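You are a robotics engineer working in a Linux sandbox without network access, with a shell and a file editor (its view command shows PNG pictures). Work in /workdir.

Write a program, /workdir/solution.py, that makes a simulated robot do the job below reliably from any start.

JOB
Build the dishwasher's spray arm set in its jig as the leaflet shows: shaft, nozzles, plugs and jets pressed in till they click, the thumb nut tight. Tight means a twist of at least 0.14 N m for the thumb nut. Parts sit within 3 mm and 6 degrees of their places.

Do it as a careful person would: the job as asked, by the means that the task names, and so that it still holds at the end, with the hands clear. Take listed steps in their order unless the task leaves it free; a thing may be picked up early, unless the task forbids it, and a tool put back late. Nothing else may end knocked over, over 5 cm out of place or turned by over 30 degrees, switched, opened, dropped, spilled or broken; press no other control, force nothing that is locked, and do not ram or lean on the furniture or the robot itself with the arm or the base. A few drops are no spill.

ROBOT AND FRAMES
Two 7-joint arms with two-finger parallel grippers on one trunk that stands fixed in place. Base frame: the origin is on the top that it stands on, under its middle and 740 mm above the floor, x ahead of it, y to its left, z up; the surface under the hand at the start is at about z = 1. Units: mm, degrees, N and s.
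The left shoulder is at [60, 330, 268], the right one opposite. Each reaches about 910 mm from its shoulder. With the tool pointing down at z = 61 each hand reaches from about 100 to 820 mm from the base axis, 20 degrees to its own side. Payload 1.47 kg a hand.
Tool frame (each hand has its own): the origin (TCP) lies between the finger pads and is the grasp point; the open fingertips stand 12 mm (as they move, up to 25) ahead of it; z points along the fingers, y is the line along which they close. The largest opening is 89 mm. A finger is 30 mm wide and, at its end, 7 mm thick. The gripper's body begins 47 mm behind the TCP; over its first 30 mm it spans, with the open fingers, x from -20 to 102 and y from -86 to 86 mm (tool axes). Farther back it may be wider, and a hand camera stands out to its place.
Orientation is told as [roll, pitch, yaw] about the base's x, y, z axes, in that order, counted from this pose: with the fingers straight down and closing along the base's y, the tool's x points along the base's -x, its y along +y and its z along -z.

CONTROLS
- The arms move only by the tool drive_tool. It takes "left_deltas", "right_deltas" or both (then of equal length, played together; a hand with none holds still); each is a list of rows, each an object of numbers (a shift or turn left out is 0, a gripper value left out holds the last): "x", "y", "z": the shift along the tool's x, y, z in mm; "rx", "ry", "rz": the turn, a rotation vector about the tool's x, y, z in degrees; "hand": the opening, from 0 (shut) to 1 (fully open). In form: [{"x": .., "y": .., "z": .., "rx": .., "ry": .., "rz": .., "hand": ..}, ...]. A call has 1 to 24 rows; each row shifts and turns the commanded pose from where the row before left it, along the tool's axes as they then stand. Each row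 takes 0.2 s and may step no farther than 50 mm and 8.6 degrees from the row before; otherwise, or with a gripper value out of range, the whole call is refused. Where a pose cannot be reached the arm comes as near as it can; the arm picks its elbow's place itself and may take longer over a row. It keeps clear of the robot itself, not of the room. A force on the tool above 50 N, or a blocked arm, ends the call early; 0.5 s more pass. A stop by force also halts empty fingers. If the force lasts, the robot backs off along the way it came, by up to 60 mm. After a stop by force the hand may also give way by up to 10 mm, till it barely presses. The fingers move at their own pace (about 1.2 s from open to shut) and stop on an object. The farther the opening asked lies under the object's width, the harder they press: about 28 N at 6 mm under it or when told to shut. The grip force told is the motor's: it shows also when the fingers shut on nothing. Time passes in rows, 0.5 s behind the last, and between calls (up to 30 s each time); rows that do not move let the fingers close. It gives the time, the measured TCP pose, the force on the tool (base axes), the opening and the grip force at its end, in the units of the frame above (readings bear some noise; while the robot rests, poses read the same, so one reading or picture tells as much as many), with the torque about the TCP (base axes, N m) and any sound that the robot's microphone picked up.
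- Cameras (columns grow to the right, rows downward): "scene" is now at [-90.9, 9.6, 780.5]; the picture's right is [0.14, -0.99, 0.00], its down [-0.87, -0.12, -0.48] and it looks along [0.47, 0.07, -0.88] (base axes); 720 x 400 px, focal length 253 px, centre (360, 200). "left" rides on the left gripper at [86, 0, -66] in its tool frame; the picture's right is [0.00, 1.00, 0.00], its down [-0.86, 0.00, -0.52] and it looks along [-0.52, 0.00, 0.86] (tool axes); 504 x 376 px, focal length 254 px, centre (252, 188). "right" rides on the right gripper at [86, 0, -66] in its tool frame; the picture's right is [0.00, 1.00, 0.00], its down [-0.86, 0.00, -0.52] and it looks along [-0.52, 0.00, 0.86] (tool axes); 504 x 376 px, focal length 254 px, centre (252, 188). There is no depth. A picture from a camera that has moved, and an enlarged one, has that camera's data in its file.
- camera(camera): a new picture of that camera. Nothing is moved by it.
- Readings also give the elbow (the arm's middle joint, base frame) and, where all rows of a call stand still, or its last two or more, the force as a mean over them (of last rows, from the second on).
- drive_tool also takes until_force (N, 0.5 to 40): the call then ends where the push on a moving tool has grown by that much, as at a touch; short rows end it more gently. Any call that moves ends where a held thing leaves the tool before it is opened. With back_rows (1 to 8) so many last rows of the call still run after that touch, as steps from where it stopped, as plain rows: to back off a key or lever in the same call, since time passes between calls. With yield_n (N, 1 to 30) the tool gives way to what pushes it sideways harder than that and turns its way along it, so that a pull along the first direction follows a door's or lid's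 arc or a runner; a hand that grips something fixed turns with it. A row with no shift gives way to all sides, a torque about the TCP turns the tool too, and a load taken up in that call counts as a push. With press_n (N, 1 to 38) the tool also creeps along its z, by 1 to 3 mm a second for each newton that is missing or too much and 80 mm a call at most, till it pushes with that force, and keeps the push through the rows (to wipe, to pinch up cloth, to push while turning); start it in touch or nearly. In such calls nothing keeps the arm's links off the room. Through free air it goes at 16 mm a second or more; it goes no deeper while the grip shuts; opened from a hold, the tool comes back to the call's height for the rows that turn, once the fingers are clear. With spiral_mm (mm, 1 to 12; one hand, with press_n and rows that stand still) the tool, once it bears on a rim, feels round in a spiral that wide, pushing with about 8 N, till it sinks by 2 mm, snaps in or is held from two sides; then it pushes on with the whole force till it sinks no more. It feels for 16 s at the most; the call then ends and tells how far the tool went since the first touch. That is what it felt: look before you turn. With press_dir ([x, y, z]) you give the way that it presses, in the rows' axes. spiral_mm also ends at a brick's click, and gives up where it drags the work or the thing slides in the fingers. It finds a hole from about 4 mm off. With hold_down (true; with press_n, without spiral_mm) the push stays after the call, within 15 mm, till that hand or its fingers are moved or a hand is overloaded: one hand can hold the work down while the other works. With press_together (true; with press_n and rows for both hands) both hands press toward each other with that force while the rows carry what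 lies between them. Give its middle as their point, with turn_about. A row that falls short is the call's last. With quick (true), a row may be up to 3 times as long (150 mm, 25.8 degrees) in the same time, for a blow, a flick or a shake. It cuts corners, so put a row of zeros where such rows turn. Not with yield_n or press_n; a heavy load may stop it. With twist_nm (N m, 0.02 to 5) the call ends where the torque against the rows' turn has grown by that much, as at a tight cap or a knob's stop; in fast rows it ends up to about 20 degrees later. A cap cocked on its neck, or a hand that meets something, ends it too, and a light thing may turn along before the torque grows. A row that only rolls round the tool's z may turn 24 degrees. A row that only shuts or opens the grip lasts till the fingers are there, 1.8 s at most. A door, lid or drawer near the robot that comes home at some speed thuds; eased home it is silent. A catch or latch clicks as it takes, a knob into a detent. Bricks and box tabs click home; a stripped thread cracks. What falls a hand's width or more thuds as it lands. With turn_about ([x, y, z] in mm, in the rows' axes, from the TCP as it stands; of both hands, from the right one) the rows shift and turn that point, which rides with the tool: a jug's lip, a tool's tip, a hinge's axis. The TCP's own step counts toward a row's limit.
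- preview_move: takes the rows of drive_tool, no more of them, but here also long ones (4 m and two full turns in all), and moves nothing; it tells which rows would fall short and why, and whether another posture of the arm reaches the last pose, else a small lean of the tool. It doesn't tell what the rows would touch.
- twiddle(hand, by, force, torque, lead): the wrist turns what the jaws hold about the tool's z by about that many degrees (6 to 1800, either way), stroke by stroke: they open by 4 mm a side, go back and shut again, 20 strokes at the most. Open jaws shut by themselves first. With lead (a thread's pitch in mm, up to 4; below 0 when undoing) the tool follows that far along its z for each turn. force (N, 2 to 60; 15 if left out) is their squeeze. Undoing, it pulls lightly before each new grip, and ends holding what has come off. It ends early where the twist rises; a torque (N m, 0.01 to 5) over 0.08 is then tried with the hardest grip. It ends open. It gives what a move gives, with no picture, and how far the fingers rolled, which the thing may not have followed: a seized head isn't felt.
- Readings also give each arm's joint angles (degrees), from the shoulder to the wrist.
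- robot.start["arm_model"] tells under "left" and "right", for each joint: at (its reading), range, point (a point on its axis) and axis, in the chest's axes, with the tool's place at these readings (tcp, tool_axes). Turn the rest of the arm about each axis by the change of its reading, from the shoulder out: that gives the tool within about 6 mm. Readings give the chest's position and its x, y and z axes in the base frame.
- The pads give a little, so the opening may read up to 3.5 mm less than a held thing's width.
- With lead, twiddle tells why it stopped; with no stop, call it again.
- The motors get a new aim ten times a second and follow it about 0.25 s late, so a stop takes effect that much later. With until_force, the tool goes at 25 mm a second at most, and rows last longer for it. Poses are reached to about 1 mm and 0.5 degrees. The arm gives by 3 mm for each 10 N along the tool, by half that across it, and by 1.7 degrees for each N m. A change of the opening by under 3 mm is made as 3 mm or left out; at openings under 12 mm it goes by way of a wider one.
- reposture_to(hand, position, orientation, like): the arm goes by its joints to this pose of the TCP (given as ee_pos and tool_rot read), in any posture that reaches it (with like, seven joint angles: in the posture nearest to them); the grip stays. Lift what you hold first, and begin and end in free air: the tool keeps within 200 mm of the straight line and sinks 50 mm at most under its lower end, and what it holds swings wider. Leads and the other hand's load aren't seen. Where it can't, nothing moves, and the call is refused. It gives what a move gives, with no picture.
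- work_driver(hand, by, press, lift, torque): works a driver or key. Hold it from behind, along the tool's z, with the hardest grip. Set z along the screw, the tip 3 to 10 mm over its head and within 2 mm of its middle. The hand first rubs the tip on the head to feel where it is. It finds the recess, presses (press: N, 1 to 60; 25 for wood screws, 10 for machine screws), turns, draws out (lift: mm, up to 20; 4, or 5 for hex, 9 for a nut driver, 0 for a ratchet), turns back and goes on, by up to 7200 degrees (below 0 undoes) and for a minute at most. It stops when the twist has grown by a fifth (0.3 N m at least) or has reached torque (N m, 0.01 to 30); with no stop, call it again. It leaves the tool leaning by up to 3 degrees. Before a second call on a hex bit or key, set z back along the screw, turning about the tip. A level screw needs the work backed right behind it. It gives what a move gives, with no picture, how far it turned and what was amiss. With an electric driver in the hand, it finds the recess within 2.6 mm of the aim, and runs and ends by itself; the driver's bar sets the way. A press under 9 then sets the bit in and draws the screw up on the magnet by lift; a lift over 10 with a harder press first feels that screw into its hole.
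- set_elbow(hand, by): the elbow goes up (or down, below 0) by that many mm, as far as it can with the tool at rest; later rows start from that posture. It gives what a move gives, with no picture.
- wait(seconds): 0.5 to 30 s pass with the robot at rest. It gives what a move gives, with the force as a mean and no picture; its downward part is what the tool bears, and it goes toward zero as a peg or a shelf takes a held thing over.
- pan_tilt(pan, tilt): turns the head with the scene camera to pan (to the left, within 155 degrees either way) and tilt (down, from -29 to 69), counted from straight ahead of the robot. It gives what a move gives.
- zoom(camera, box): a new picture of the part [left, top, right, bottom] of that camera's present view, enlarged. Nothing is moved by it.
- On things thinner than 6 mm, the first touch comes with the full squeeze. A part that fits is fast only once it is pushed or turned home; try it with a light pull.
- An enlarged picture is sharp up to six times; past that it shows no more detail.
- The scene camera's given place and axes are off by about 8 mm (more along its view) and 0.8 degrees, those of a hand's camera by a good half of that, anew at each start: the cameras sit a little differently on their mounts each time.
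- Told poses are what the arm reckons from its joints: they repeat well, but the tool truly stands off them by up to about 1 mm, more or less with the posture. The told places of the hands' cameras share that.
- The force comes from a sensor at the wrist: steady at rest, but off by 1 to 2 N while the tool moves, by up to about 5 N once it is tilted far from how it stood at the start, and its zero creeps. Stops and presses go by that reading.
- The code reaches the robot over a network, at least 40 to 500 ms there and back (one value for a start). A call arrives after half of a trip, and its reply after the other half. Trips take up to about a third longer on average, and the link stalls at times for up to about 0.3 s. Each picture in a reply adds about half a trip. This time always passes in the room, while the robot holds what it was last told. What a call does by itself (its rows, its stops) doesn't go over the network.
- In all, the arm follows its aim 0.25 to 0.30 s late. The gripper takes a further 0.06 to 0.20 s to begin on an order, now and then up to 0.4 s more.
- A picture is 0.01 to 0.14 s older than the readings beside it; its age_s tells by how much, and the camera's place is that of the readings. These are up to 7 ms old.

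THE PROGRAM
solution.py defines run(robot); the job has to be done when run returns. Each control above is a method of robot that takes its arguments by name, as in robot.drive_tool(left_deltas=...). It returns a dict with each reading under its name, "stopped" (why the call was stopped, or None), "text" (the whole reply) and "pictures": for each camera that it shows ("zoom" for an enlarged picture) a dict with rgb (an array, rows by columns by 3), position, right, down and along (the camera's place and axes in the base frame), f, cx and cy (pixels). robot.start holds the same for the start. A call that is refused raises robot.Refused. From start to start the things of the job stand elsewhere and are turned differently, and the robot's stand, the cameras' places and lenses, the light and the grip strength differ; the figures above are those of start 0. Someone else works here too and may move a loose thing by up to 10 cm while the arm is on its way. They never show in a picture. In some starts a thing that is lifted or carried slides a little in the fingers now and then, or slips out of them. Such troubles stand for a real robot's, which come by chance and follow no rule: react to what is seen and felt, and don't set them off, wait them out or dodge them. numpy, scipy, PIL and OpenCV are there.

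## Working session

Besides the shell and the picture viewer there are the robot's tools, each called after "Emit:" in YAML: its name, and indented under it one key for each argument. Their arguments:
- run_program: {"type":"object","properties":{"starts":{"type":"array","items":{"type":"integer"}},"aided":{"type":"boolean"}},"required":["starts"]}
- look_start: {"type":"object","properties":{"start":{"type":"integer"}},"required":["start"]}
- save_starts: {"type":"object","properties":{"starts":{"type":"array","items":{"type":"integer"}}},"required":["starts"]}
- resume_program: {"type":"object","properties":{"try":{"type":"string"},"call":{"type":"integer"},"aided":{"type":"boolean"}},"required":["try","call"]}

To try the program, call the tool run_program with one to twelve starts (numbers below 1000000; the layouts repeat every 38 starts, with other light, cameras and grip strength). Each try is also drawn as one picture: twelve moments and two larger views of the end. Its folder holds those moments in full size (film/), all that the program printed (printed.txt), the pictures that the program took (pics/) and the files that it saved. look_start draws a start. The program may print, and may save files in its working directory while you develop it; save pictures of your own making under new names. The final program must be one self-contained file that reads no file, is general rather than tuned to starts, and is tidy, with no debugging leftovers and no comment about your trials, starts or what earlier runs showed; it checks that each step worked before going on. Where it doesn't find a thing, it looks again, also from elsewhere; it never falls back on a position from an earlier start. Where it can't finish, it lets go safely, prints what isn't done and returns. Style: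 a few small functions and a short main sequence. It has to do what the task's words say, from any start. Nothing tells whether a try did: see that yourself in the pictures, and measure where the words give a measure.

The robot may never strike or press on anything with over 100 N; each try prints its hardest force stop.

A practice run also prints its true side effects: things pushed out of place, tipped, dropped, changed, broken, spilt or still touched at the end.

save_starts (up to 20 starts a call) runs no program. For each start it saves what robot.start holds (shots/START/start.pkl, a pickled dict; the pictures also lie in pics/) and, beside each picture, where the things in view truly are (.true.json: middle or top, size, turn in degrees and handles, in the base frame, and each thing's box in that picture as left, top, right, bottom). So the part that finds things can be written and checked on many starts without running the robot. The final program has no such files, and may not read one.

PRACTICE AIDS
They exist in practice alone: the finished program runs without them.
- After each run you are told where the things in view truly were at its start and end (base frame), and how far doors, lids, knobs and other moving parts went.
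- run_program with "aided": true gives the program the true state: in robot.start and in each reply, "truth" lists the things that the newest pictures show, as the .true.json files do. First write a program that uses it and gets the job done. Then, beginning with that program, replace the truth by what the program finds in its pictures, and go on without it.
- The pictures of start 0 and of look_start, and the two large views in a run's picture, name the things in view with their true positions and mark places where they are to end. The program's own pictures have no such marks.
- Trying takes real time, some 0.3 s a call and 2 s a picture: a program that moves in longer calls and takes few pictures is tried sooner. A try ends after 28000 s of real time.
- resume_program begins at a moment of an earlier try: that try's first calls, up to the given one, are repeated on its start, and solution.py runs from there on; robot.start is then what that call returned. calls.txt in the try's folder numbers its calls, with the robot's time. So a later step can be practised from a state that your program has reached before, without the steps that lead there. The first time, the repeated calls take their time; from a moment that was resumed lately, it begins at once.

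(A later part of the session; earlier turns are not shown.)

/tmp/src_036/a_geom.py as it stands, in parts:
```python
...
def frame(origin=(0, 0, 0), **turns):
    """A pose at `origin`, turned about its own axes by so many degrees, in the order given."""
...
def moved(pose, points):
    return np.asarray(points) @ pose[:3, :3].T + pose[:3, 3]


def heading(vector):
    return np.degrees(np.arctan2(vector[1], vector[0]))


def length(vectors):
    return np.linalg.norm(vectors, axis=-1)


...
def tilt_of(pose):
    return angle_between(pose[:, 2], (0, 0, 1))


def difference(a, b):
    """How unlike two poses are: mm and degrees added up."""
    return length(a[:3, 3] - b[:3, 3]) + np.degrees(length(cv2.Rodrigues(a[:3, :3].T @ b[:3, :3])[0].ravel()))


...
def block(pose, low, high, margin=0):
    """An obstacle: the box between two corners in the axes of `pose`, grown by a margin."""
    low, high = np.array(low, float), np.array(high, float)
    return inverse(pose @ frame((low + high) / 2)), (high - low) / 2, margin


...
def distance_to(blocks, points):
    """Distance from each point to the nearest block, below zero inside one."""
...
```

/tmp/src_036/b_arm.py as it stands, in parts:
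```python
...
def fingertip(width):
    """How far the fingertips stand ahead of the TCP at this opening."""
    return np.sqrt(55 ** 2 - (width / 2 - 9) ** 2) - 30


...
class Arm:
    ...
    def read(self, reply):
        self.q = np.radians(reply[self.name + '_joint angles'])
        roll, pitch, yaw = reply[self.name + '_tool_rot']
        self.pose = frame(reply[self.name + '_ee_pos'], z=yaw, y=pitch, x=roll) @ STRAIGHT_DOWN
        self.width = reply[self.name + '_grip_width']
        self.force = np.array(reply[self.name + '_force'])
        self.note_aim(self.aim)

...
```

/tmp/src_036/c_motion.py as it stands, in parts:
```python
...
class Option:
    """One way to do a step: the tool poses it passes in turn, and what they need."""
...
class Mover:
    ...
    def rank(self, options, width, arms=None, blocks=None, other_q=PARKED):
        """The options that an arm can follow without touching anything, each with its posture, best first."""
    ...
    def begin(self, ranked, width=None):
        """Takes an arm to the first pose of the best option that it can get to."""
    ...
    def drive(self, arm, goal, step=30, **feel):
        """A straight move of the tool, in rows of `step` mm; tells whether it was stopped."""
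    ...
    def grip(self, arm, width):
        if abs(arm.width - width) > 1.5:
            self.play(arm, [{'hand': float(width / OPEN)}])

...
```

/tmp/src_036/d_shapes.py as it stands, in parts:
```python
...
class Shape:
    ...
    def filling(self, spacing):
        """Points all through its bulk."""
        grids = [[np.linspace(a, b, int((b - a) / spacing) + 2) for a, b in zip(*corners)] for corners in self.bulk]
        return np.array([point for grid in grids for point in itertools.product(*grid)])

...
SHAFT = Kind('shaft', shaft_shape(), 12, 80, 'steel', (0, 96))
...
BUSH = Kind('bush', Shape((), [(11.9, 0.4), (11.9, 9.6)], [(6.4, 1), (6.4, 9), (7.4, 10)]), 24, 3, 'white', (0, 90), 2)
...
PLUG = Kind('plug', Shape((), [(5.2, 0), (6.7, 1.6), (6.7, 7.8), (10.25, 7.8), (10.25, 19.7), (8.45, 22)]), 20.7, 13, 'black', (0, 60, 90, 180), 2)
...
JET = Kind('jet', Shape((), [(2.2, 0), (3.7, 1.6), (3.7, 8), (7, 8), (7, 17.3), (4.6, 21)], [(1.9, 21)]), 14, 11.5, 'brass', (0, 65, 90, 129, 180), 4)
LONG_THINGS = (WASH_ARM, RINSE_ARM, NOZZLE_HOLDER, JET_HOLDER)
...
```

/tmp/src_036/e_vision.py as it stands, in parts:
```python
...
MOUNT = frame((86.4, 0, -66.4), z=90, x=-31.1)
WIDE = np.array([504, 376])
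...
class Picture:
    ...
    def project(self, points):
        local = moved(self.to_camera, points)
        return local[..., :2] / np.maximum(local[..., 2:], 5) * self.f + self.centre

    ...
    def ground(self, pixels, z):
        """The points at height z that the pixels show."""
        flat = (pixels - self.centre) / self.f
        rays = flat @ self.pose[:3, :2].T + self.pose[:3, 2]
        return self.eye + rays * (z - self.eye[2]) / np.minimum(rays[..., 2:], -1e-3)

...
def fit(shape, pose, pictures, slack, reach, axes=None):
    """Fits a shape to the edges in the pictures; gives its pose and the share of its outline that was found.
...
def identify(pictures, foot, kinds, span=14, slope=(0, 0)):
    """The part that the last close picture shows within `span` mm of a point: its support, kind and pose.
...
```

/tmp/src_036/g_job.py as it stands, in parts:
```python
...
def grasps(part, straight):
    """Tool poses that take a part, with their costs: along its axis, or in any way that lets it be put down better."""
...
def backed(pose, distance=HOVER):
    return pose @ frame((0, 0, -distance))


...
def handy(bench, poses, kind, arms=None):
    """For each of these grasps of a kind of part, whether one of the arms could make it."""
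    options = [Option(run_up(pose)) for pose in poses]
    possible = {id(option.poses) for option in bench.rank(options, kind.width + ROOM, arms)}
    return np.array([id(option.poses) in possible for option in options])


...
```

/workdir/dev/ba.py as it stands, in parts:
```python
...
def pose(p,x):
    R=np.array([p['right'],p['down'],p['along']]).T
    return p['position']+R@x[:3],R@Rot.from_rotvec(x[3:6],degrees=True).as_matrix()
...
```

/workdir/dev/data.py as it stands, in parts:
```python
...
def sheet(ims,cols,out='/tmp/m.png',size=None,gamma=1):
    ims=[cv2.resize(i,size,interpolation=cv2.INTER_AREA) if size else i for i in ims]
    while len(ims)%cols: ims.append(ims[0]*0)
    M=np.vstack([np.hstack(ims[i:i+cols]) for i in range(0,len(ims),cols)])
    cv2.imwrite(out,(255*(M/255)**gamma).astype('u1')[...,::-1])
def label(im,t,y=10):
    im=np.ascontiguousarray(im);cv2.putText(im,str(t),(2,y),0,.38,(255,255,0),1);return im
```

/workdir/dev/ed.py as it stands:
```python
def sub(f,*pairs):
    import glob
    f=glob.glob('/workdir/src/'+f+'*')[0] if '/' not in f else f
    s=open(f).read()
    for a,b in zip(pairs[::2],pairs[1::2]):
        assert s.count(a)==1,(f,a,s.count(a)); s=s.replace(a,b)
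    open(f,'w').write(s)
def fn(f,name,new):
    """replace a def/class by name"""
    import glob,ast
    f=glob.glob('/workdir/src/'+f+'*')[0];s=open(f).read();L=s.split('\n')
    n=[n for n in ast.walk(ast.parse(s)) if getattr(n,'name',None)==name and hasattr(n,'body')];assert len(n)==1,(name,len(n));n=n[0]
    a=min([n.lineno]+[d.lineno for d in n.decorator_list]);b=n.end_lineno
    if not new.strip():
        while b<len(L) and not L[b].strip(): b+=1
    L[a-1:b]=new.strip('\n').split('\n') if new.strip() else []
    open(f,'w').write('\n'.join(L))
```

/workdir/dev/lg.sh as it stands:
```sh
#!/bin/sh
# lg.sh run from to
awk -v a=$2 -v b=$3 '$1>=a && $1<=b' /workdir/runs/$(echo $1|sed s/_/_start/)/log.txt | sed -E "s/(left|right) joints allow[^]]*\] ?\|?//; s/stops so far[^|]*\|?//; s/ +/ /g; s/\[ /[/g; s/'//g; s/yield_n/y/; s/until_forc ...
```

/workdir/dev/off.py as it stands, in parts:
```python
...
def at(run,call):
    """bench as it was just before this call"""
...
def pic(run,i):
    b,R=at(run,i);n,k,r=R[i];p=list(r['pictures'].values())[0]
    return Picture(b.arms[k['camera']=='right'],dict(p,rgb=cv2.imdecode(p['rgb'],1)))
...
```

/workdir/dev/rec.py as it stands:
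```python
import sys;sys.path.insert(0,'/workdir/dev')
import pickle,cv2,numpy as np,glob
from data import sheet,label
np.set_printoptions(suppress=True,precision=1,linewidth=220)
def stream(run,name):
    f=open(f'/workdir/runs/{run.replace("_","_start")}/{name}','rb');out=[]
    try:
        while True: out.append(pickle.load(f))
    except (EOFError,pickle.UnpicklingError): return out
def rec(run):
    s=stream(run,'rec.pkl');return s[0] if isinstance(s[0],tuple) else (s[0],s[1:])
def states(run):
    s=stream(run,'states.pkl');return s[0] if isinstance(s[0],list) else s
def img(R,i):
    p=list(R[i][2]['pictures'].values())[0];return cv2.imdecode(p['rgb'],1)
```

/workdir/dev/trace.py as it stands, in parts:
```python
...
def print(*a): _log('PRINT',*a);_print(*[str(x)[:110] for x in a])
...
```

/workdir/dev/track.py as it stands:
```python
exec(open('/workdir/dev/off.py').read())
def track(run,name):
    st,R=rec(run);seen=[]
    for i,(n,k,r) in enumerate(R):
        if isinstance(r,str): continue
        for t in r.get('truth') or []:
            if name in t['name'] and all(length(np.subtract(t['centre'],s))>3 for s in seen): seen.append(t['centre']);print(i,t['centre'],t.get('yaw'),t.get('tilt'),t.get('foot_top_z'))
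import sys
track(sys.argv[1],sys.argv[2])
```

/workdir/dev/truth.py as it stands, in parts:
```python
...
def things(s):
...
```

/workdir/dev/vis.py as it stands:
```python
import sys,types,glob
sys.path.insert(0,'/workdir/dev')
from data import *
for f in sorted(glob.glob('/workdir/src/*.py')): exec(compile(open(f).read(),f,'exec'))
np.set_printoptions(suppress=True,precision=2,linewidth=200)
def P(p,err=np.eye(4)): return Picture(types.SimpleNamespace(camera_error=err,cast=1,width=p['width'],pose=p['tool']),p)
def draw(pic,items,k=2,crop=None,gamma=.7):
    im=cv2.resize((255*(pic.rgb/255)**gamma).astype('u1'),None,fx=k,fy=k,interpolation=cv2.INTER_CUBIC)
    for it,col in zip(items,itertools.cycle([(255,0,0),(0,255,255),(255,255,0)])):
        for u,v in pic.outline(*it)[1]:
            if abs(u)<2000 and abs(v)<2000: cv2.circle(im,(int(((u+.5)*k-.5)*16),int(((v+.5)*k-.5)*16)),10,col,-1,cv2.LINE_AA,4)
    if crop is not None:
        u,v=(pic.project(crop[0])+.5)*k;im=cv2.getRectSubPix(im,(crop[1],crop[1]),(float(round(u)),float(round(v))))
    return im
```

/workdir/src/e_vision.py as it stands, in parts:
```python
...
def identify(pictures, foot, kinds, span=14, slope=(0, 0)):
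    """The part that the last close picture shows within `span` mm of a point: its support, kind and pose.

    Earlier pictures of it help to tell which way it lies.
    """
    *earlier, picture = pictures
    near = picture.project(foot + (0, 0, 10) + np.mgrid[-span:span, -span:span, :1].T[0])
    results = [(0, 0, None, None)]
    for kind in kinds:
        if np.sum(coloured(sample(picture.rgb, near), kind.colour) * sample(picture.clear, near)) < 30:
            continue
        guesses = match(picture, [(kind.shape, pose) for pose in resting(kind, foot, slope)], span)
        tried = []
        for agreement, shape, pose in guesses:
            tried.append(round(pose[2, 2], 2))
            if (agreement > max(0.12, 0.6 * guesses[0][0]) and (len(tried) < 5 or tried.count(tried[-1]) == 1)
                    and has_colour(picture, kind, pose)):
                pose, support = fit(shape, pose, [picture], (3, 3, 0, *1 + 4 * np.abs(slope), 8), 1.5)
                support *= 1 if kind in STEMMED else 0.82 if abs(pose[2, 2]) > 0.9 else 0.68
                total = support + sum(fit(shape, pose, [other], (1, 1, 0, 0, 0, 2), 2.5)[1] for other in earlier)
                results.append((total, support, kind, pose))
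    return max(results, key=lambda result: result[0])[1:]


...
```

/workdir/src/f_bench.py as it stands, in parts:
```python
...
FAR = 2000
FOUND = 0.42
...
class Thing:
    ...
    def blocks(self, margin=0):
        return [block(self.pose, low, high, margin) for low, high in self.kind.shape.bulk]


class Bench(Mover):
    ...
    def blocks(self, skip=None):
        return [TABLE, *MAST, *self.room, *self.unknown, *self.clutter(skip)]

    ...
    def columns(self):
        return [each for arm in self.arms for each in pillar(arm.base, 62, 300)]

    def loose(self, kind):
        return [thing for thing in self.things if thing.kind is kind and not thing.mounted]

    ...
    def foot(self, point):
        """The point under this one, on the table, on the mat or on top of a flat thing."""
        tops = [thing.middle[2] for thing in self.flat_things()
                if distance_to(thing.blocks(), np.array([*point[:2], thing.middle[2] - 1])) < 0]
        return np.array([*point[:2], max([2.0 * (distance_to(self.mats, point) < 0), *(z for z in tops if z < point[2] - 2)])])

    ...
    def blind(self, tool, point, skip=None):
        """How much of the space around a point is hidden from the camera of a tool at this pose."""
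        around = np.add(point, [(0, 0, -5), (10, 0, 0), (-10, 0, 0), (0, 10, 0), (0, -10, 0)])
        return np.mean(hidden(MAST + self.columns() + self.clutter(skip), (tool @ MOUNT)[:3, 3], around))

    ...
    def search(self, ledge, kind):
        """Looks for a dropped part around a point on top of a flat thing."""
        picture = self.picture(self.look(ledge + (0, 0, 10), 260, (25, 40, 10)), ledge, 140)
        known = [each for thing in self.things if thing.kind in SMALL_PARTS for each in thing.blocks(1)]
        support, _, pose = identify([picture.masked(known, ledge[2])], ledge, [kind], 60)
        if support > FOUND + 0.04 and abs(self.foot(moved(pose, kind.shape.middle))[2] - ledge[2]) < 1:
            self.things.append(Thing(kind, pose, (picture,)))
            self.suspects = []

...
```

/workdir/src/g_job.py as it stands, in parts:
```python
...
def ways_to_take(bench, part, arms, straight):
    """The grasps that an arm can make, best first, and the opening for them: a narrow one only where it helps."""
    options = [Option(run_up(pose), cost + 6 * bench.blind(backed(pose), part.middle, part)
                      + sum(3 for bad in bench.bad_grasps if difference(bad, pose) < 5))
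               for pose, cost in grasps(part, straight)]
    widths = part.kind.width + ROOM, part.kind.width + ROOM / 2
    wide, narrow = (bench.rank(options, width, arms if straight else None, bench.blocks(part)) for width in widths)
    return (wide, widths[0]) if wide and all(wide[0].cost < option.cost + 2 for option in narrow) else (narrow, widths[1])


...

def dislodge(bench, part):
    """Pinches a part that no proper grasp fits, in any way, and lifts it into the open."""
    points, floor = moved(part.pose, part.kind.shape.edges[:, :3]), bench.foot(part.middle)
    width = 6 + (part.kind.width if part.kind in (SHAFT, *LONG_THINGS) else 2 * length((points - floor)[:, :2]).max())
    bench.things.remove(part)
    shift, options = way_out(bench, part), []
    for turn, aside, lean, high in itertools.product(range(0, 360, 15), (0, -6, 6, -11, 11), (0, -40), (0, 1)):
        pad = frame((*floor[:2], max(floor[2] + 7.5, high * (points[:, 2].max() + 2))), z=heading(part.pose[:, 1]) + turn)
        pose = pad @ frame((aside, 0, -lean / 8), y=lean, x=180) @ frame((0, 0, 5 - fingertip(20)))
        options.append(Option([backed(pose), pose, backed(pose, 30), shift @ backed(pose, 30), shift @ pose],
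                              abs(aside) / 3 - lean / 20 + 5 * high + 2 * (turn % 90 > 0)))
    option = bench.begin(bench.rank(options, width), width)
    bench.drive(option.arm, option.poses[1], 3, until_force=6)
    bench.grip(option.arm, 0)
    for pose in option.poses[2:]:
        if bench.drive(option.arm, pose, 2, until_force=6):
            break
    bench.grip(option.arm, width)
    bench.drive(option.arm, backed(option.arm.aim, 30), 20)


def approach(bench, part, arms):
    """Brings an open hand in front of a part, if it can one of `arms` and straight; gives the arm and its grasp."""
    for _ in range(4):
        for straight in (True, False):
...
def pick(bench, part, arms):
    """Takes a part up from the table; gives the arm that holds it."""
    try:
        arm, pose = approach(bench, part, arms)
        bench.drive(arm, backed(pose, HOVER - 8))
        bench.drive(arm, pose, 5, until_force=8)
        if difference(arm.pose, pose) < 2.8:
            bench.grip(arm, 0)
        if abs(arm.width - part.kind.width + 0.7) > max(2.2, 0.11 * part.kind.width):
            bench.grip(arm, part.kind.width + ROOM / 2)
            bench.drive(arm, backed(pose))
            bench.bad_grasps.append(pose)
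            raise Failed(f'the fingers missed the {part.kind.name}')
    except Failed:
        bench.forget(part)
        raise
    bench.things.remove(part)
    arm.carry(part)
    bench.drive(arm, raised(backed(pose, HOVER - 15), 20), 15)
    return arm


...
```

```bash
cd /workdir && cat > /tmp/a.py <<'E'
exec(open('/workdir/dev/off.py').read())
run='036_171';st,R=rec(run)
for i in range(127,138):
    n,k,r=R[i];print(i,n,k.get('hand'),r.get('time_s'),r.get('right_ee_pos'),r.get('right_tool_rot'),r.get('right_force'),[t['centre'] for t in r.get('truth',[]) if 'bush' in t['name']])
ims=[draw(pic(run,i),[(BUSH.shape,frame((96,315,0)))],1) for i in (133,136)]
n=0
for i,(nm,k,r) in enumerate(R):
    if i>137 and nm=='camera' and n<4:
        p=pic(run,i);u=p.project(np.array([96,315,5.]))
        if 60<u[0]<440 and 50<u[1]<300: ims.append(label(draw(p,[(BUSH.shape,frame((96,315,0)))],1),i));n+=1
sheet(ims,3)
E
python3 /tmp/a.py
```

```text
127 zoom None None None None None [[561.0, 81.0, 5.0], [167.0, 316.0, 5.0]]
128 reposture_to left 270.5 [212.3, -329.6, 459.9] [0.1, -30.0, -180.0] [-0.3, -0.6, 0.0] [[561.0, 81.0, 5.0], [167.0, 316.0, 5.0]]
129 drive_tool None 272.1 [212.3, -329.7, 459.9] [0.1, -30.0, 180.0] [-0.1, -0.4, 0.0] [[561.0, 81.0, 5.0], [167.0, 316.0, 5.0]]
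130 reposture_to right 273.7 [386.3, -22.2, 324.3] [-1.7, -22.7, -179.8] [0.4, -0.5, -0.4] [[561.0, 81.0, 5.0], [167.0, 316.0, 5.0]]
131 reposture_to right 275.2 [195.7, 306.7, 79.1] [-0.2, -24.2, 165.0] [0.0, -0.5, 0.0] [[561.0, 81.0, 5.0], [153.0, 315.0, 5.0]]
132 wait None 276.3 [195.0, 307.0, 79.1] [-0.5, -24.2, 165.0] [0.3, -0.5, -0.2] [[561.0, 81.0, 5.0], [96.0, 315.0, 5.0]]
133 zoom None None None None None [[561.0, 81.0, 5.0], [96.0, 315.0, 5.0]]
134 drive_tool None 278.5 [195.0, 307.0, 79.0] [-0.5, -24.2, 165.0] [0.3, -0.5, -0.4] [[561.0, 81.0, 5.0], [96.0, 315.0, 5.0]]
135 reposture_to right 280.2 [202.2, 251.6, 118.3] [0.0, -19.1, 120.1] [0.2, -0.6, -0.2] [[561.0, 81.0, 5.0], [96.0, 315.0, 5.0]]
136 zoom None None None None None [[561.0, 81.0, 5.0], [96.0, 315.0, 5.0]]
137 drive_tool None 290.0 [202.3, 252.0, 118.3] [0.0, -19.1, 120.0] [0.0, -0.6, -0.4] [[561.0, 81.0, 5.0], [96.0, 315.0, 5.0]]
```

View /tmp/m.png

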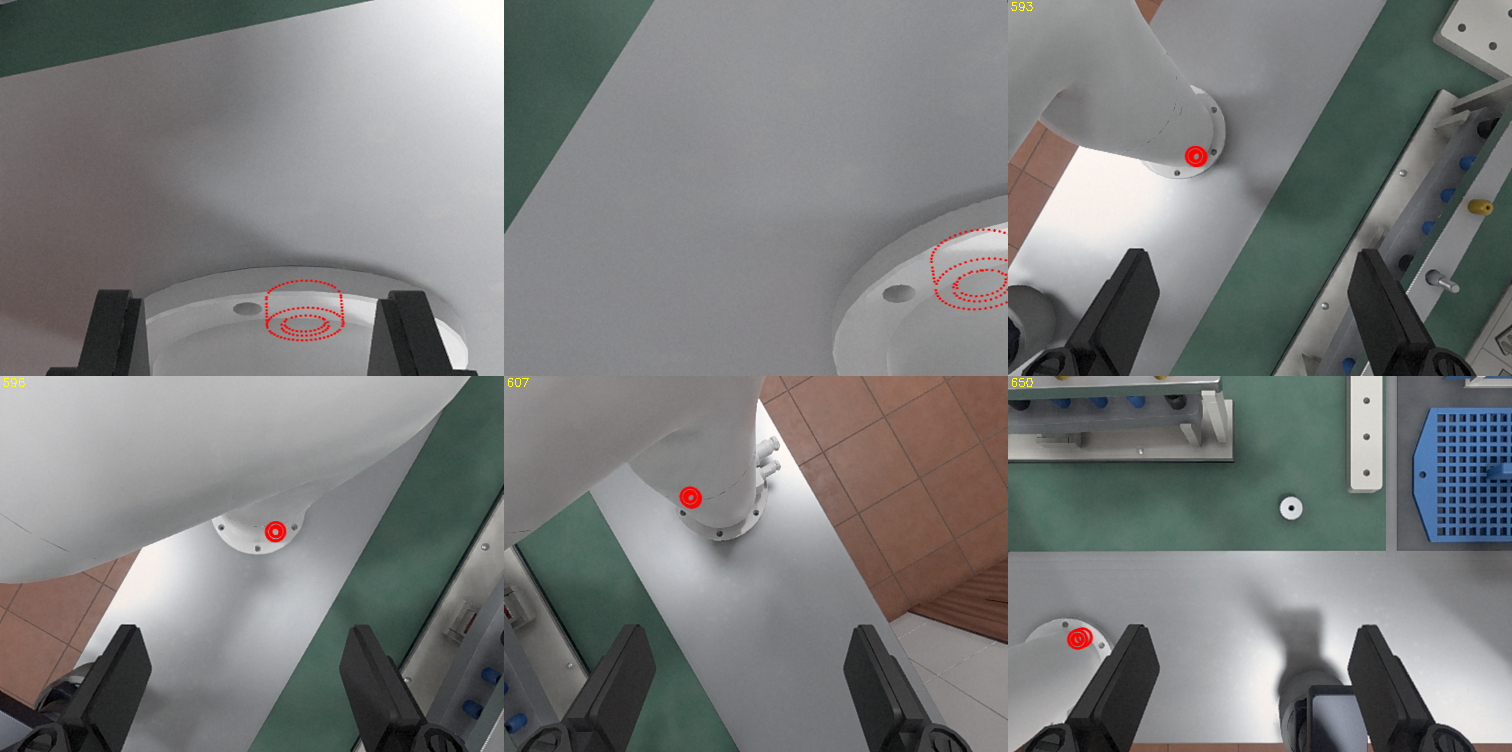

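```bash
cd /workdir && grep -E "shaft\[|PRINT|DISL" runs/036_start162/log.txt | cut -c1-130 | head -24;  cat > /tmp/a.py <<'E'
exec(open('/workdir/dev/off.py').read())
run='036_162';st,R=rec(run)
L=[int(l.split()[0]) for l in open('runs/036_start162/log.txt') if 'refresh' in l or ('SEARCH' in l and 'shaft[' in l)][1:7]
ims=[]
for i in L:
    b,_=at(run,i);ims.append(label(draw(pic(run,i-1),[(t.kind.shape,t.pose) for t in b.things if t.kind is SHAFT],1),i))
sheet(ims,3)
E
python3 /tmp/a.py
```

```text
  38   73.0 scan right [ 490. -347.  238.] pics 14 jet holder[ 379 -464   18]t0 bush[ 330 -401    7]t0 sleeve[ 167 -426   12]t1 se
  67  181.1   refresh right True shaft[ 513 -328   17]t1 [2.8 2.5 0. ]
  72  191.9 PRINT Setback: the shaft slipped out of the fingers
  79  204.4 PRINT Setback: the shaft is not in its seat
 240  533.4 scan left [436. 119. 239.] pics 5 shaft[ 329 -116   17]t94
 242  544.0   refresh left False shaft[ 329 -116   17]t94 [0. 0. 0.]
 242  544.0 PRINT Setback: the shaft is not where it was seen
 404  886.6 scan right [170.  51. 240.] pics 5 shaft[ 339 -115   17]t94
 406  899.2   refresh right True shaft[ 335 -108   29]t94 [-3.6  6.8 12. ]
 406  899.2   DISLODGE shaft[ 335 -108   29]t94
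 416  945.9 PRINT Setback: no grasp fits the shaft as it lay
 768 1703.3 scan right [523.  81. 238.] pics 3 shaft[ 323 -114   17]t94
 771 1714.6   refresh left False shaft[ 323 -114   17]t94 [0. 0. 0.]
 771 1714.6 PRINT Setback: the shaft is not where it was seen
1071 2343.7 scan right [451.   4. 239.] pics 3 shaft[ 329 -111   17]t94
1086 2377.3   refresh left True shaft[ 330 -115   17]t96 [ 0.5 -3.8 -0. ]
1086 2377.3   DISLODGE shaft[ 330 -115   17]t96
1096 2423.9 PRINT Setback: no grasp fits the shaft as it lay
1131 2498.6 scan right [385. -81. 226.] pics 3 shaft[ 333 -109   17]t95
1134 2511.8   refresh left True shaft[ 335 -107   29]t95 [ 1.5  2.1 12. ]
1134 2511.8   DISLODGE shaft[ 335 -107   29]t95
1143 2549.6 PRINT Setback: no grasp fits the shaft as it lay
1167 2590.8 scan left [431.  12. 238.] pics 5 shaft[ 323 -108   17]t96
1169 2603.0   refresh left True shaft[ 319 -100   17]t94 [-3.7  8.6  0. ]
```

View /tmp/m.png

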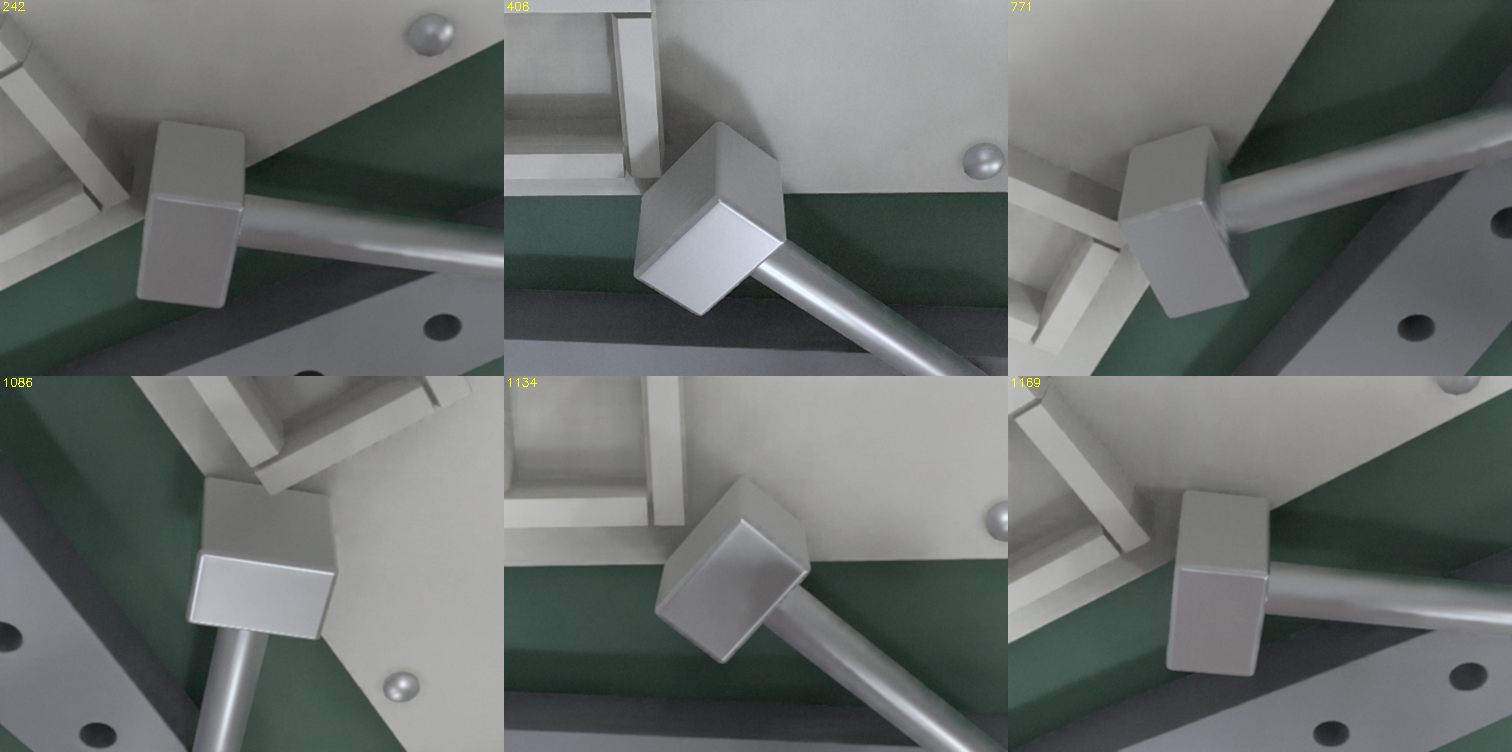

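```bash
cd /workdir && grep -E "PRINT|DISL|MOUNT jet" runs/036_start158/log.txt | awk '{printf "%s %s %s %s; ", $1,$3,$6,$7}'; echo; sh dev/lg.sh 036_158 560 760 150 | grep -E "jet\[|PRINT|uf: 8| 2[0-9] *$|PUTDOWN|stopped" | head -60; echo; sh dev/lg.sh 036_170 150 300 150 | grep -E "plug\[|PRINT|uf: 8.*FORCE" | head -20; python3 dev/track.py 036_170 plug | head
```

```text
192 PRINT fingers missed; 340 PRINT arm reaches; 462 MOUNT -75.0, 8.0); 490 MOUNT -165.0, 8.0); 517 MOUNT 75.0, 8.0); 547 MOUNT 165.0, 8.0); 556 PRINT fingers missed; 569 PRINT fingers missed; 584 PRINT jet slipped; 592 DISLODGE -516 7]t90; 602 PRINT grasp fits; 617 PRINT fingers missed; 631 PRINT fingers missed; 649 PRINT fingers missed; 669 PRINT fingers missed; 683 PRINT fingers missed; 702 PRINT jet slipped; 
 560 1149.8 scan right [491. -344. 239.] pics 2 jet[542 -462 12]t180
 564 1159.5 refresh right True jet[545 -457 12]t180 [2.6 4.6 0. ]
 566 1164.8 drive r {uf: 8} [551.5 -446.3 30.3] [0. -39.7 -119.9] F [1.3 -0.7 -0.2] w 27.6 0 
 569 1169.5 PRINT Setback: the fingers missed the jet
 575 1174.5 scan right [510. -404. 239.] pics 4 jet[604 -505 7]t90
 579 1185.6 refresh right True jet[605 -501 7]t90 [0.5 3.9 0. ]
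 581 1190.8 drive r {uf: 8} [609.1 -487.8 28.4] [-0.1 -26. -108.2] F [0.9 -0.4 0.3] w 28.0 0 
 582 1192.6 drive r [609.5 -487.7 28.6] [-0.1 -26. -108.2] F [1. -0.4 0.5] w 13.2 28 
 583 1194.3 PUTDOWN right jet 64
 584 1203.9 repos r [614.2 -471.8 85.2] [-0.1 -25.5 -108.6] F [0.8 -0.6 0.1] w 0.0 23 stopped: the held thing left the tool
 584 1203.9 PRINT Setback: the jet slipped out of the fingers
 590 1209.2 scan right [576. -424. 238.] pics 4 jet[566 -516 7]t90
 592 1216.3 refresh right True jet[566 -516 7]t90 [0.3 0.3 0. ]
 592 1216.3 DISLODGE jet[566 -516 7]t90
 597 1240.9 drive r [572.1 -515.9 27.1] [0. 0.1 -3.3] F [1.2 -0.1 0.3] w 20.8 28 
 598 1245.1 drive r {uf: 6} [572.7 -515.9 57.8] [0.1 0.1 -3.3] F [1. -0.1 -0.4] w 20.8 28 
 599 1250.8 drive r {uf: 6} [641.9 -476.8 57.7] [0.1 0.1 -3.3] F [0.9 -0.3 0.2] w 20.8 28 
 600 1255.0 drive r {uf: 6} [642.2 -476.9 27.1] [0.1 0.1 -3.3] F [1.1 -0.2 0.1] w 20.8 28 
 602 1257.9 PRINT Setback: no grasp fits the jet as it lay
 608 1264.7 scan right [593. -404. 240.] pics 4 jet[637 -476 7]t90
 612 1276.1 refresh right True jet[636 -481 7]t90 [-1. -5.2 -0. ]
 614 1281.5 drive r {uf: 8} [635. -494.1 28.7] [-0.2 -30.1 87.7] F [1.2 -0.3 0. ] w 20.8 0 
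 615 1283.3 drive r [636.3 -496. 32.7] [-0.3 -29.8 87.5] F [1.5 -2.4 4.8] w 0.0 22 
 617 1286.6 PRINT Setback: the fingers missed the jet
 622 1291.7 scan right [630. -366. 239.] pics 3 jet[637 -476 7]t90
 626 1301.4 refresh right True jet[637 -479 7]t90 [0.3 -3.6 0. ]
 628 1306.7 drive r {uf: 8} [637.2 -492.3 28.7] [0.1 -29.7 89.8] F [0.8 -0.3 0.2] w 28.0 0 
 631 1312.0 PRINT Setback: the fingers missed the jet
 640 1319.8 scan right [596. -424. 239.] pics 6 jet[643 -474 7]t90
 644 1333.7 refresh right True jet[641 -478 7]t90 [-1.5 -4.2 0. ]
 646 1338.9 drive r {uf: 8} [637.3 -490.5 28.5] [-0.1 -29.9 74.8] F [1.3 -0.1 0.1] w 28.4 0 
 649 1344.2 PRINT Setback: the fingers missed the jet
 659 1351.6 scan right [651. -392. 240.] pics 7 jet[654 -476 7]t90
 664 1368.2 refresh right True jet[650 -482 7]t90 [-4.1 -5.8 0. ]
 666 1373.5 drive r {uf: 8} [643. -495.9 28.6] [0. -38. 64.2] F [1.1 0.1 0. ] w 28.0 0 
 667 1375.2 drive r [643.2 -497.8 30.7] [-0.2 -37.9 64.2] F [0.7 -0.9 3.2] w 0.0 22 
 669 1378.2 PRINT Setback: the fingers missed the jet
 674 1383.3 scan right [618. -425. 241.] pics 3 jet[657 -479 7]t90
 678 1393.0 refresh right True jet[656 -482 7]t90 [-1. -3.2 0. ]
 680 1398.3 drive r {uf: 8} [650.9 -494.4 29.1] [0. -25.7 65.2] F [1.4 0.2 0.3] w 28.0 0 
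 681 1400.3 drive r [651.7 -497. 32.8] [-0.4 -25.6 65.2] F [0.7 -2.1 5.2] w 0.0 22 
 683 1403.9 PRINT Setback: the fingers missed the jet
 692 1415.1 scan right [618. -384. 240.] pics 5 jet[660 -477 7]t90
 698 1433.7 refresh right True jet[659 -482 7]t90 [-1.6 -4.7 0. ]
 700 1438.8 drive r {uf: 8} [653.2 -494. 28.6] [0.1 -26. 65.6] F [1.3 -0.2 0.2] w 28.0 0 
 701 1440.6 drive r [653. -494.4 29. ] [0. -26. 65.6] F [0.9 -0.2 0.7] w 12.8 28 
 702 1441.9 PRINT Setback: the jet slipped out of the fingers
 707 1447.4 scan right [556. -447. 227.] pics 3 jet[666 -476 7]t90
 711 1456.2 refresh right True jet[665 -478 7]t90 [-0.7 -1.2 0. ]
 713 1461.3 drive r {uf: 8} [662.3 -478.9 26.8] [0. 0.3 24.4] F [1.4 -0.2 0. ] w 27.6 0 
 714 1463.1 drive r [662.2 -478.9 26.9] [0. 0.3 24.4] F [1.4 -0.2 -0.1] w 13.6 28 
 715 1464.8 PUTDOWN right jet 90
 727 1494.6 refresh left True jet[470 -63 9]t90 [0.2 1.4 -0.1]
 729 1499.8 drive l {uf: 8} [476.3 -75.8 31.3] [-0.2 -26.4 113.8] F [-0.1 -0.3 2.1] w 27.6 0 
 730 1501.5 drive l [475.3 -76.8 31.1] [0.1 -26.2 113.6] F [-1.6 -1.5 3.3] w 13.6 28 
 731 1503.5 PUTDOWN left jet 64
 743 1539.9 refresh right True jet[470 -222 12]t0 [-0.6 1.9 -0.8]
 745 1544.9 drive r {uf: 8} [470.2 -222.3 38.3] [-0.2 -0.2 -74.9] F [1.3 -0.5 0. ] w 27.6 0 
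 746 1546.7 drive r [470.2 -222.3 38.4] [-0.1 -0.2 -74.9] F [1.3 -0.4 0.1] w 14.0 28 

 170 342.5 refresh left True plug[124 427 11]t1 [-0.7 3.5 0. ]
 184 375.3 refresh left True plug[250 29 13]t0 [-0.5 0.7 0. ]
 210 412.7 refresh left False plug[173 391 11]t180 [0. 0. 0.]
 213 416.6 refresh left False plug[173 391 11]t180 [0. 0. 0.]
 213 416.6 PRINT Setback: the plug is not where it was seen
 218 421.5 scan left [204. 388. 239.] pics 4 plug[188 346 11]t180
 224 436.7 refresh right True plug[190 345 11]t180 [1.8 -0.7 0. ]
 226 441.1 drive r {uf: 8} [200. 328.6 27.4] [-0.3 60. -60.1] F [0.3 -0.4 0.7] w 34.7 0 st 10: FORCE
 228 443.4 PRINT Setback: the fingers missed the plug
 236 452.2 scan left [210. 314. 238.] pics 5 plug[190 347 11]t180
 240 462.2 refresh left True plug[190 342 11]t180 [0.1 -4.3 0. ]
 242 466.6 drive l {uf: 8} [200.3 360.1 27.4] [-0.5 59.9 59.8] F [-1. 1.7 1.4] w 34.7 0 st 10: FORCE
 244 468.7 PRINT Setback: the fingers missed the plug
 251 473.5 scan left [229. 348. 238.] pics 5 plug[188 345 11]t180
 255 485.1 refresh left True plug[193 348 11]t180 [5.7 3.3 0. ]
 257 489.7 drive l {uf: 8} [200. 359.9 30.3] [0.3 -39.7 -120.3] F [-1.2 1.5 2.1] w 35.2 0 st 10: FORCE
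 260 494.1 PRINT Setback: the fingers missed the plug
 267 498.4 scan left [275. 348. 227.] pics 5 plug[191 337 11]t180
 271 509.8 refresh left True plug[187 336 11]t180 [-4.2 -1.2 -0. ]
 273 514.3 drive l {uf: 8} [196.1 352.1 26.7] [0. 59.8 59.9] F [-1. 1.3 0.8] w 34.7 0 st 10: FORCE
2 [123.0, 425.0, 11.0] -161.0 0 [0.0, 22.0]
2 [171.0, 393.0, 11.0] 126.0 180 [0.0, 22.0]
173 [130.0, 439.0, 68.0] -161.0 0 [57.0, 79.0]
174 [248.0, 30.0, 218.0] 79.0 1 [207.0, 229.0]
175 [249.0, 30.0, 62.0] 79.0 1 [51.0, 74.0]
176 [249.0, 30.0, 23.0] 79.0 1 [12.0, 34.0]
177 [249.0, 30.0, 13.0] 79.0 1 [2.0, 24.0]
187 [249.0, 31.0, 73.0] 79.0 0 [62.0, 84.0]
188 [371.0, 13.0, 118.0] 79.0 0 [107.0, 129.0]
192 [369.0, 13.0, 93.0] 79.0 1 [82.0, 104.0]
```

```bash
cd /workdir && cat > /tmp/a.py <<'E'
exec(open('/workdir/dev/off.py').read())
np.set_printoptions(precision=1,suppress=True,linewidth=200)
ims=[]
for run,name,K,calls in (('036_158','jet',JET,(564,579,612,626,644,664,678,698)),('036_170','plug',PLUG,(224,240,255,271))):
  st,R=rec(run)
  for i in calls:
    b,_=at(run,i);arm=b.arms[R[i-1][1]['camera']=='right']
    t=min(b.loose(K),key=lambda t:length(t.middle-arm.pose[:3,3]))
    def tr(j):
        x=min([x for x in R[j][2].get('truth',[]) if name in x['name']] or [dict(centre=[0,0,0],tilt=0,yaw=0)],key=lambda x:length(x['centre']-t.middle));return x['centre'],x['tilt'],x['yaw']
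    print(i,t.middle,round(tilt_of(t.pose)),round(heading(t.pose[:,2])),tr(i-1),tr(i+1),tr(i+2),'w',R[i+2][2][arm.name+'_grip_width'],R[i+2][2][arm.name+'_force'])
    g=min((p for p,_ in grasps(t,False)),key=lambda p:difference(backed(p),arm.pose));print('     goal',g[:3,3],R[i+1][2][arm.name+'_ee_pos'],R[i+1][2][arm.name+'_joint angles'])
    ims.append(label(draw(pic(run,i-1),[(K.shape,t.pose)],1,(t.middle,220)),i))
sheet(ims,6)
E
python3 /tmp/a.py
```

```text
564 [ 545.  -457.4   12.5] 180 50 ([368.0, 104.0, 115.0], 0, 157.0) ([368.0, 104.0, 115.0], 0, 157.0) ([368.0, 104.0, 115.0], 0, 157.0) w 0.0 [1.2, -0.6, -0.1]
     goal [ 551.3 -446.3   30.2] [551.5, -446.3, 30.3] [4.5, 38.4, -4.9, 100.8, -33.5, 67.0, -39.5]
579 [ 604.8 -500.9    7. ] 90 72 ([368.0, 104.0, 115.0], 0, 157.0) ([368.0, 104.0, 115.0], 0, 157.0) ([368.0, 104.0, 115.0], 0, 157.0) w 13.2 [1.0, -0.4, 0.5]
     goal [ 609.1 -488.    28.8] [609.1, -487.8, 28.4] [-2.8, 38.8, -6.0, 98.3, -28.1, 51.8, -60.1]
612 [ 635.6 -481.     7. ] 90 -92 ([368.0, 104.0, 115.0], 0, 157.0) ([368.0, 104.0, 115.0], 0, 157.0) ([368.0, 104.0, 115.0], 0, 157.0) w 0.0 [1.5, -2.4, 4.8]
     goal [ 635.  -493.9   28.8] [635.0, -494.1, 28.7] [-24.1, 48.3, -2.0, 81.1, 31.8, 67.0, 49.9]
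626 [ 637.5 -479.4    7. ] 90 -90 ([368.0, 104.0, 115.0], 0, 157.0) ([368.0, 104.0, 115.0], 0, 157.0) ([368.0, 104.0, 115.0], 0, 157.0) w 0.0 [1.2, -0.5, 1.2]
     goal [ 637.4 -492.3   28.8] [637.2, -492.3, 28.7] [-28.9, 49.4, 5.6, 79.4, 24.6, 66.7, 52.5]
644 [ 641.1 -478.4    7. ] 90 -105 ([368.0, 104.0, 115.0], 0, 157.0) ([368.0, 104.0, 115.0], 0, 157.0) ([368.0, 104.0, 115.0], 0, 157.0) w 0.0 [0.9, -0.2, 0.8]
     goal [ 637.6 -490.9   28.8] [637.3, -490.5, 28.5] [-23.3, 43.9, -2.1, 89.7, 37.3, 58.0, 56.9]
664 [ 650.  -482.1    7. ] 90 -116 ([368.0, 104.0, 115.0], 0, 157.0) ([368.0, 104.0, 115.0], 0, 157.0) ([368.0, 104.0, 115.0], 0, 157.0) w 0.0 [0.7, -0.9, 3.2]
     goal [ 643.  -496.7   28.4] [643.0, -495.9, 28.6] [-26.8, 43.9, -0.6, 92.3, 48.2, 56.4, 56.3]
678 [ 656.2 -481.9    7. ] 90 -115 ([368.0, 104.0, 115.0], 0, 157.0) ([368.0, 104.0, 115.0], 0, 157.0) ([368.0, 104.0, 115.0], 0, 157.0) w 0.0 [0.7, -2.1, 5.2]
     goal [ 650.4 -494.3   28.8] [650.9, -494.4, 29.1] [-31.1, 42.8, 10.2, 92.8, 25.9, 47.3, 73.0]
698 [ 658.5 -481.7    7. ] 90 -115 ([368.0, 104.0, 115.0], 0, 157.0) ([368.0, 104.0, 115.0], 0, 157.0) ([368.0, 104.0, 115.0], 0, 157.0) w 12.8 [0.9, -0.2, 0.7]
     goal [ 652.8 -494.1   28.8] [653.2, -494.0, 28.6] [-21.4, 43.1, -2.0, 91.1, 36.1, 51.3, 67.2]
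224 [190.2 345.1  11. ] 180 -35 ([191.0, 344.0, 11.0], 180, 124.0) ([191.0, 344.0, 11.0], 180, 124.0) ([191.0, 344.0, 11.0], 180, 124.0) w 28.1 [1.9, -0.4, 3.0]
     goal [198.9 330.1  25.2] [200.0, 328.6, 27.4] [56.4, 47.3, 15.0, 97.8, 95.0, 36.2, -139.9]
240 [190.  342.5  11. ] 180 76 ([191.0, 344.0, 11.0], 180, 124.0) ([191.0, 344.0, 11.0], 180, 124.0) ([191.0, 344.0, 11.0], 180, 124.0) w 27.6 [-1.0, 1.2, 0.6]
     goal [198.6 357.4  25.2] [200.3, 360.1, 27.4] [17.1, 29.9, -52.4, 147.8, 36.0, 83.2, 166.3]
255 [193.4 347.9  11. ] 180 65 ([191.0, 344.0, 11.0], 180, 124.0) ([191.0, 344.0, 11.0], 180, 124.0) ([189.0, 338.0, 11.0], 180, 122.0) w 0.0 [0.5, 4.7, 10.0]
     goal [199.8 359.   28.2] [200.0, 359.9, 30.3] [-29.7, -4.7, -5.0, 165.0, 18.5, 57.9, 9.9]
271 [187.2 336.2  11. ] 180 118 ([189.0, 338.0, 11.0], 180, 122.0) ([189.0, 338.0, 11.0], 180, 122.0) ([188.0, 338.0, 11.0], 180, 122.0) w 20.7 [-0.9, 1.2, 0.3]
     goal [195.9 351.1  25.2] [196.1, 352.1, 26.7] [56.1, -62.3, -112.1, 149.8, -33.4, 79.6, -124.2]
```

View /tmp/m.png

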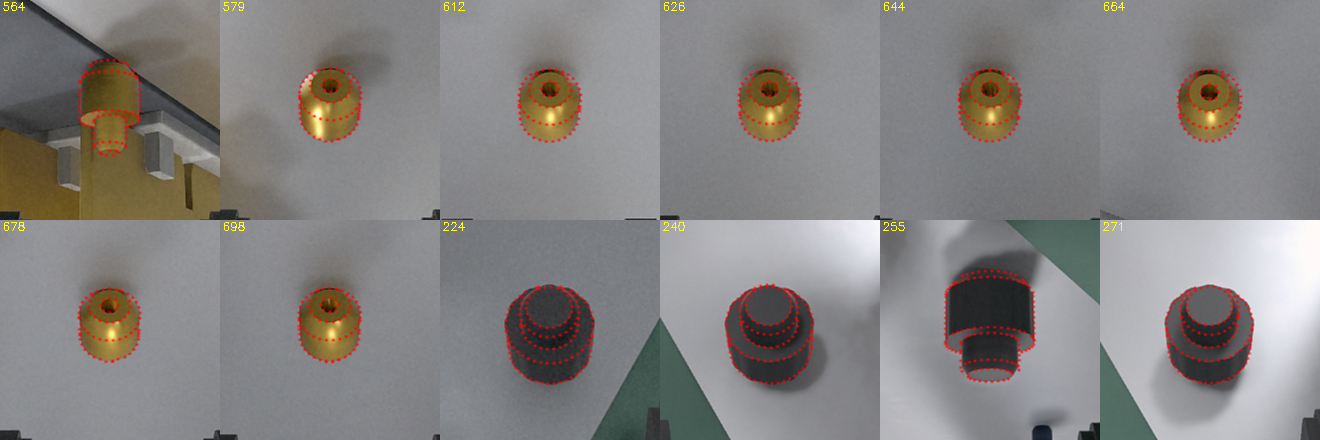

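```bash
cd /workdir && cat > /tmp/e.py <<'E'
import sys;sys.path.insert(0,'/workdir/dev')
from ed import *
sub('e_','''                pose, support = fit(shape, pose, [picture], (3, 3, 0, *1 + 4 * np.abs(slope), 8), 1.5)
''','''                if kind is SHAFT and pose[2, 2] < 0.5:
                    # A fallen shaft may lie across other things, at any height.
                    pose, _ = fit(shape, pose, [picture], (6, 6, 6, 4, 4, 8), 3)
                pose, support = fit(shape, pose, [picture], (3, 3, 0, *1 + 4 * np.abs(slope), 8), 1.5)
''')
sub('f_','''        if support > FOUND + 0.04 and abs(self.foot(moved(pose, kind.shape.middle))[2] - ledge[2]) < 1:
''','''        if support > FOUND + 0.04 and (kind is SHAFT or abs(self.foot(moved(pose, kind.shape.middle))[2] - ledge[2]) < 1):
''')
sub('g_',"if difference(arm.pose, pose) < 2.8:","if difference(arm.pose, pose) < (2.8 if tilt_of(part.pose) < 20 else 5):",
'''cost + 6 * bench.blind(backed(pose), part.middle, part)
''','''cost + 6 * bench.blind(backed(pose), part.middle, part) + 3 * (tilt_of(pose @ MOUNT) < 130)
''')
fn('g_','way_out','''
def way_out(bench, part, height):
    """The shift that takes a part from this height to where it can be grasped: into the open, not far, over nothing tall."""
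    obstacles = [*bench.blocks()[1:], *bench.columns(), block(np.eye(4), (-FAR, -FAR, 0), (30, FAR, 200))]
    shifts = np.array([way * frame(z=turn)[:3, 0] for way in (25, 50, 80, 120, 170) for turn in range(0, 360, 15)])
    paths = moved(part.pose, part.kind.shape.filling(20)) + np.linspace(0.2 * shifts, shifts, 8)[:, :, None]
    room = distance_to(obstacles, paths[-1] - (0, 0, height)).min(1)
    headroom = distance_to(obstacles, paths + (0, 0, 30)).min((0, 2))
    merit = np.minimum(room, 50) + 5 * np.minimum(headroom, 12) - 0.12 * length(shifts) + 2 * bench.whim * bench.random.random(len(shifts))
    shifts[:, 2] = -height
    for pose, _ in sorted(grasps(part, False), key=lambda way: way[1])[:2]:
        merit += 15 * handy(bench, [frame(shift) @ pose for shift in shifts], part.kind)
    return shifts[merit.argmax()]
''')
fn('g_','dislodge','''
def dislodge(bench, part):
    """Pinches a part that no proper grasp fits, in any way, and lifts it into the open."""
    points, floor = moved(part.pose, part.kind.shape.edges[:, :3]), bench.foot(part.middle)
    floor[2] = max(floor[2], points[:, 2].min())
    width = 2 * length((points - floor)[:, :2]).max()
    width = 6 + (part.kind.width if part.kind in LONG_THINGS else 34 if part.kind is SHAFT else width)
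    bench.things.remove(part)
    shift, options = way_out(bench, part, floor[2] - 2), []
    for turn, aside, lean, high in itertools.product(range(0, 360, 15), (0, -6, 6, -11, 11), (0, -40), (0, 1)):
        pad = frame((*floor[:2], max(floor[2] + 7.5, high * (points[:, 2].max() + 2))), z=heading(part.pose[:, 1]) + turn)
        pose = pad @ frame((aside, 0, -lean / 8), y=lean, x=180) @ frame((0, 0, 5 - fingertip(20)))
        if turn % 180 == 90 or part.kind not in (SHAFT, *LONG_THINGS):
            options.append(Option([backed(pose), pose, backed(pose, 30), frame(shift * (1, 1, 0)) @ backed(pose, 30)],
                                  abs(aside) / 3 - lean / 20 + 5 * high + 2 * (turn % 90 > 0)))
    option = bench.begin(bench.rank(options, width), width)
    bench.drive(option.arm, option.poses[1], 3, until_force=6)
    bench.grip(option.arm, 0)
    for pose in [*option.poses[2:], frame(shift) @ option.poses[1]]:
        if bench.drive(option.arm, pose, 2, until_force=6):
            break
    bench.grip(option.arm, width)
    bench.drive(option.arm, backed(option.arm.aim, 30), 20)
''')
E
python3 /tmp/e.py; cat > /tmp/a.py <<'E'
exec(open('/workdir/dev/off.py').read())
np.set_printoptions(precision=1,suppress=True,linewidth=200)
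run='036_162';st,R=rec(run);T=np.array([335,-110,29.]);n=0
for i,(nm,k,r) in enumerate(R[:1100]):
    if nm=='zoom' and i>72:
        p=pic(run,i);u=p.project(T)
        if length(u-WIDE/2)<(110 if i<90 else 60):
            f=p.ground(WIDE/2,14 if i<90 else 12);b,_=at(run,i);t=time.time()
            s,_,pose=identify([p],f if i<90 else b.foot(f),[SHAFT],60 if i<90 else 16)
            print(i,round(s,2),pose is not None and (moved(pose,SHAFT.shape.middle),round(tilt_of(pose)),round(heading(pose[:,2]))),round(time.time()-t,1));n+=1
            if n>16: break
E
python3 /tmp/a.py
```

```text
80 0.46 (array([ 329.6, -108.6,   21.9]), 94, -132) 1.2
89 0.55 (array([ 332.8, -107.8,   25.9]), 90, -131) 1.2
204 0.47 (array([ 332.7, -107. ,   27.4]), 91, -131) 0.7
236 0.52 (array([ 329.6, -114.4,   20.2]), 93, -131) 0.8
241 0.59 (array([ 333.2, -108.1,   28.6]), 90, -130) 0.8
263 0.48 (array([ 336.5, -110.4,   10.6]), 96, -132) 0.8
405 0.42 (array([ 326.7, -106.5,   18.6]), 95, -133) 0.8
558 0.33 (array([ 328.9, -109.5,   21.7]), 93, -133) 0.8
770 0.48 (array([ 333. , -107.5,   27.1]), 90, -131) 0.7
788 0.57 (array([ 331.3, -107.8,   24.5]), 90, -131) 0.7
894 0.51 (array([ 328.9, -110.2,   13.9]), 94, -131) 0.8
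927 0.25 (array([317.9, -73.6,  17. ]), 1, -26) 0.8
954 0.46 (array([ 324.3, -109.3,   14.7]), 94, -132) 0.8
1085 0.51 (array([ 331.2, -111.4,   23.4]), 92, -131) 0.8
1098 0.15 (array([ 358.3, -105.4,   15.5]), 97, -132) 0.8
```

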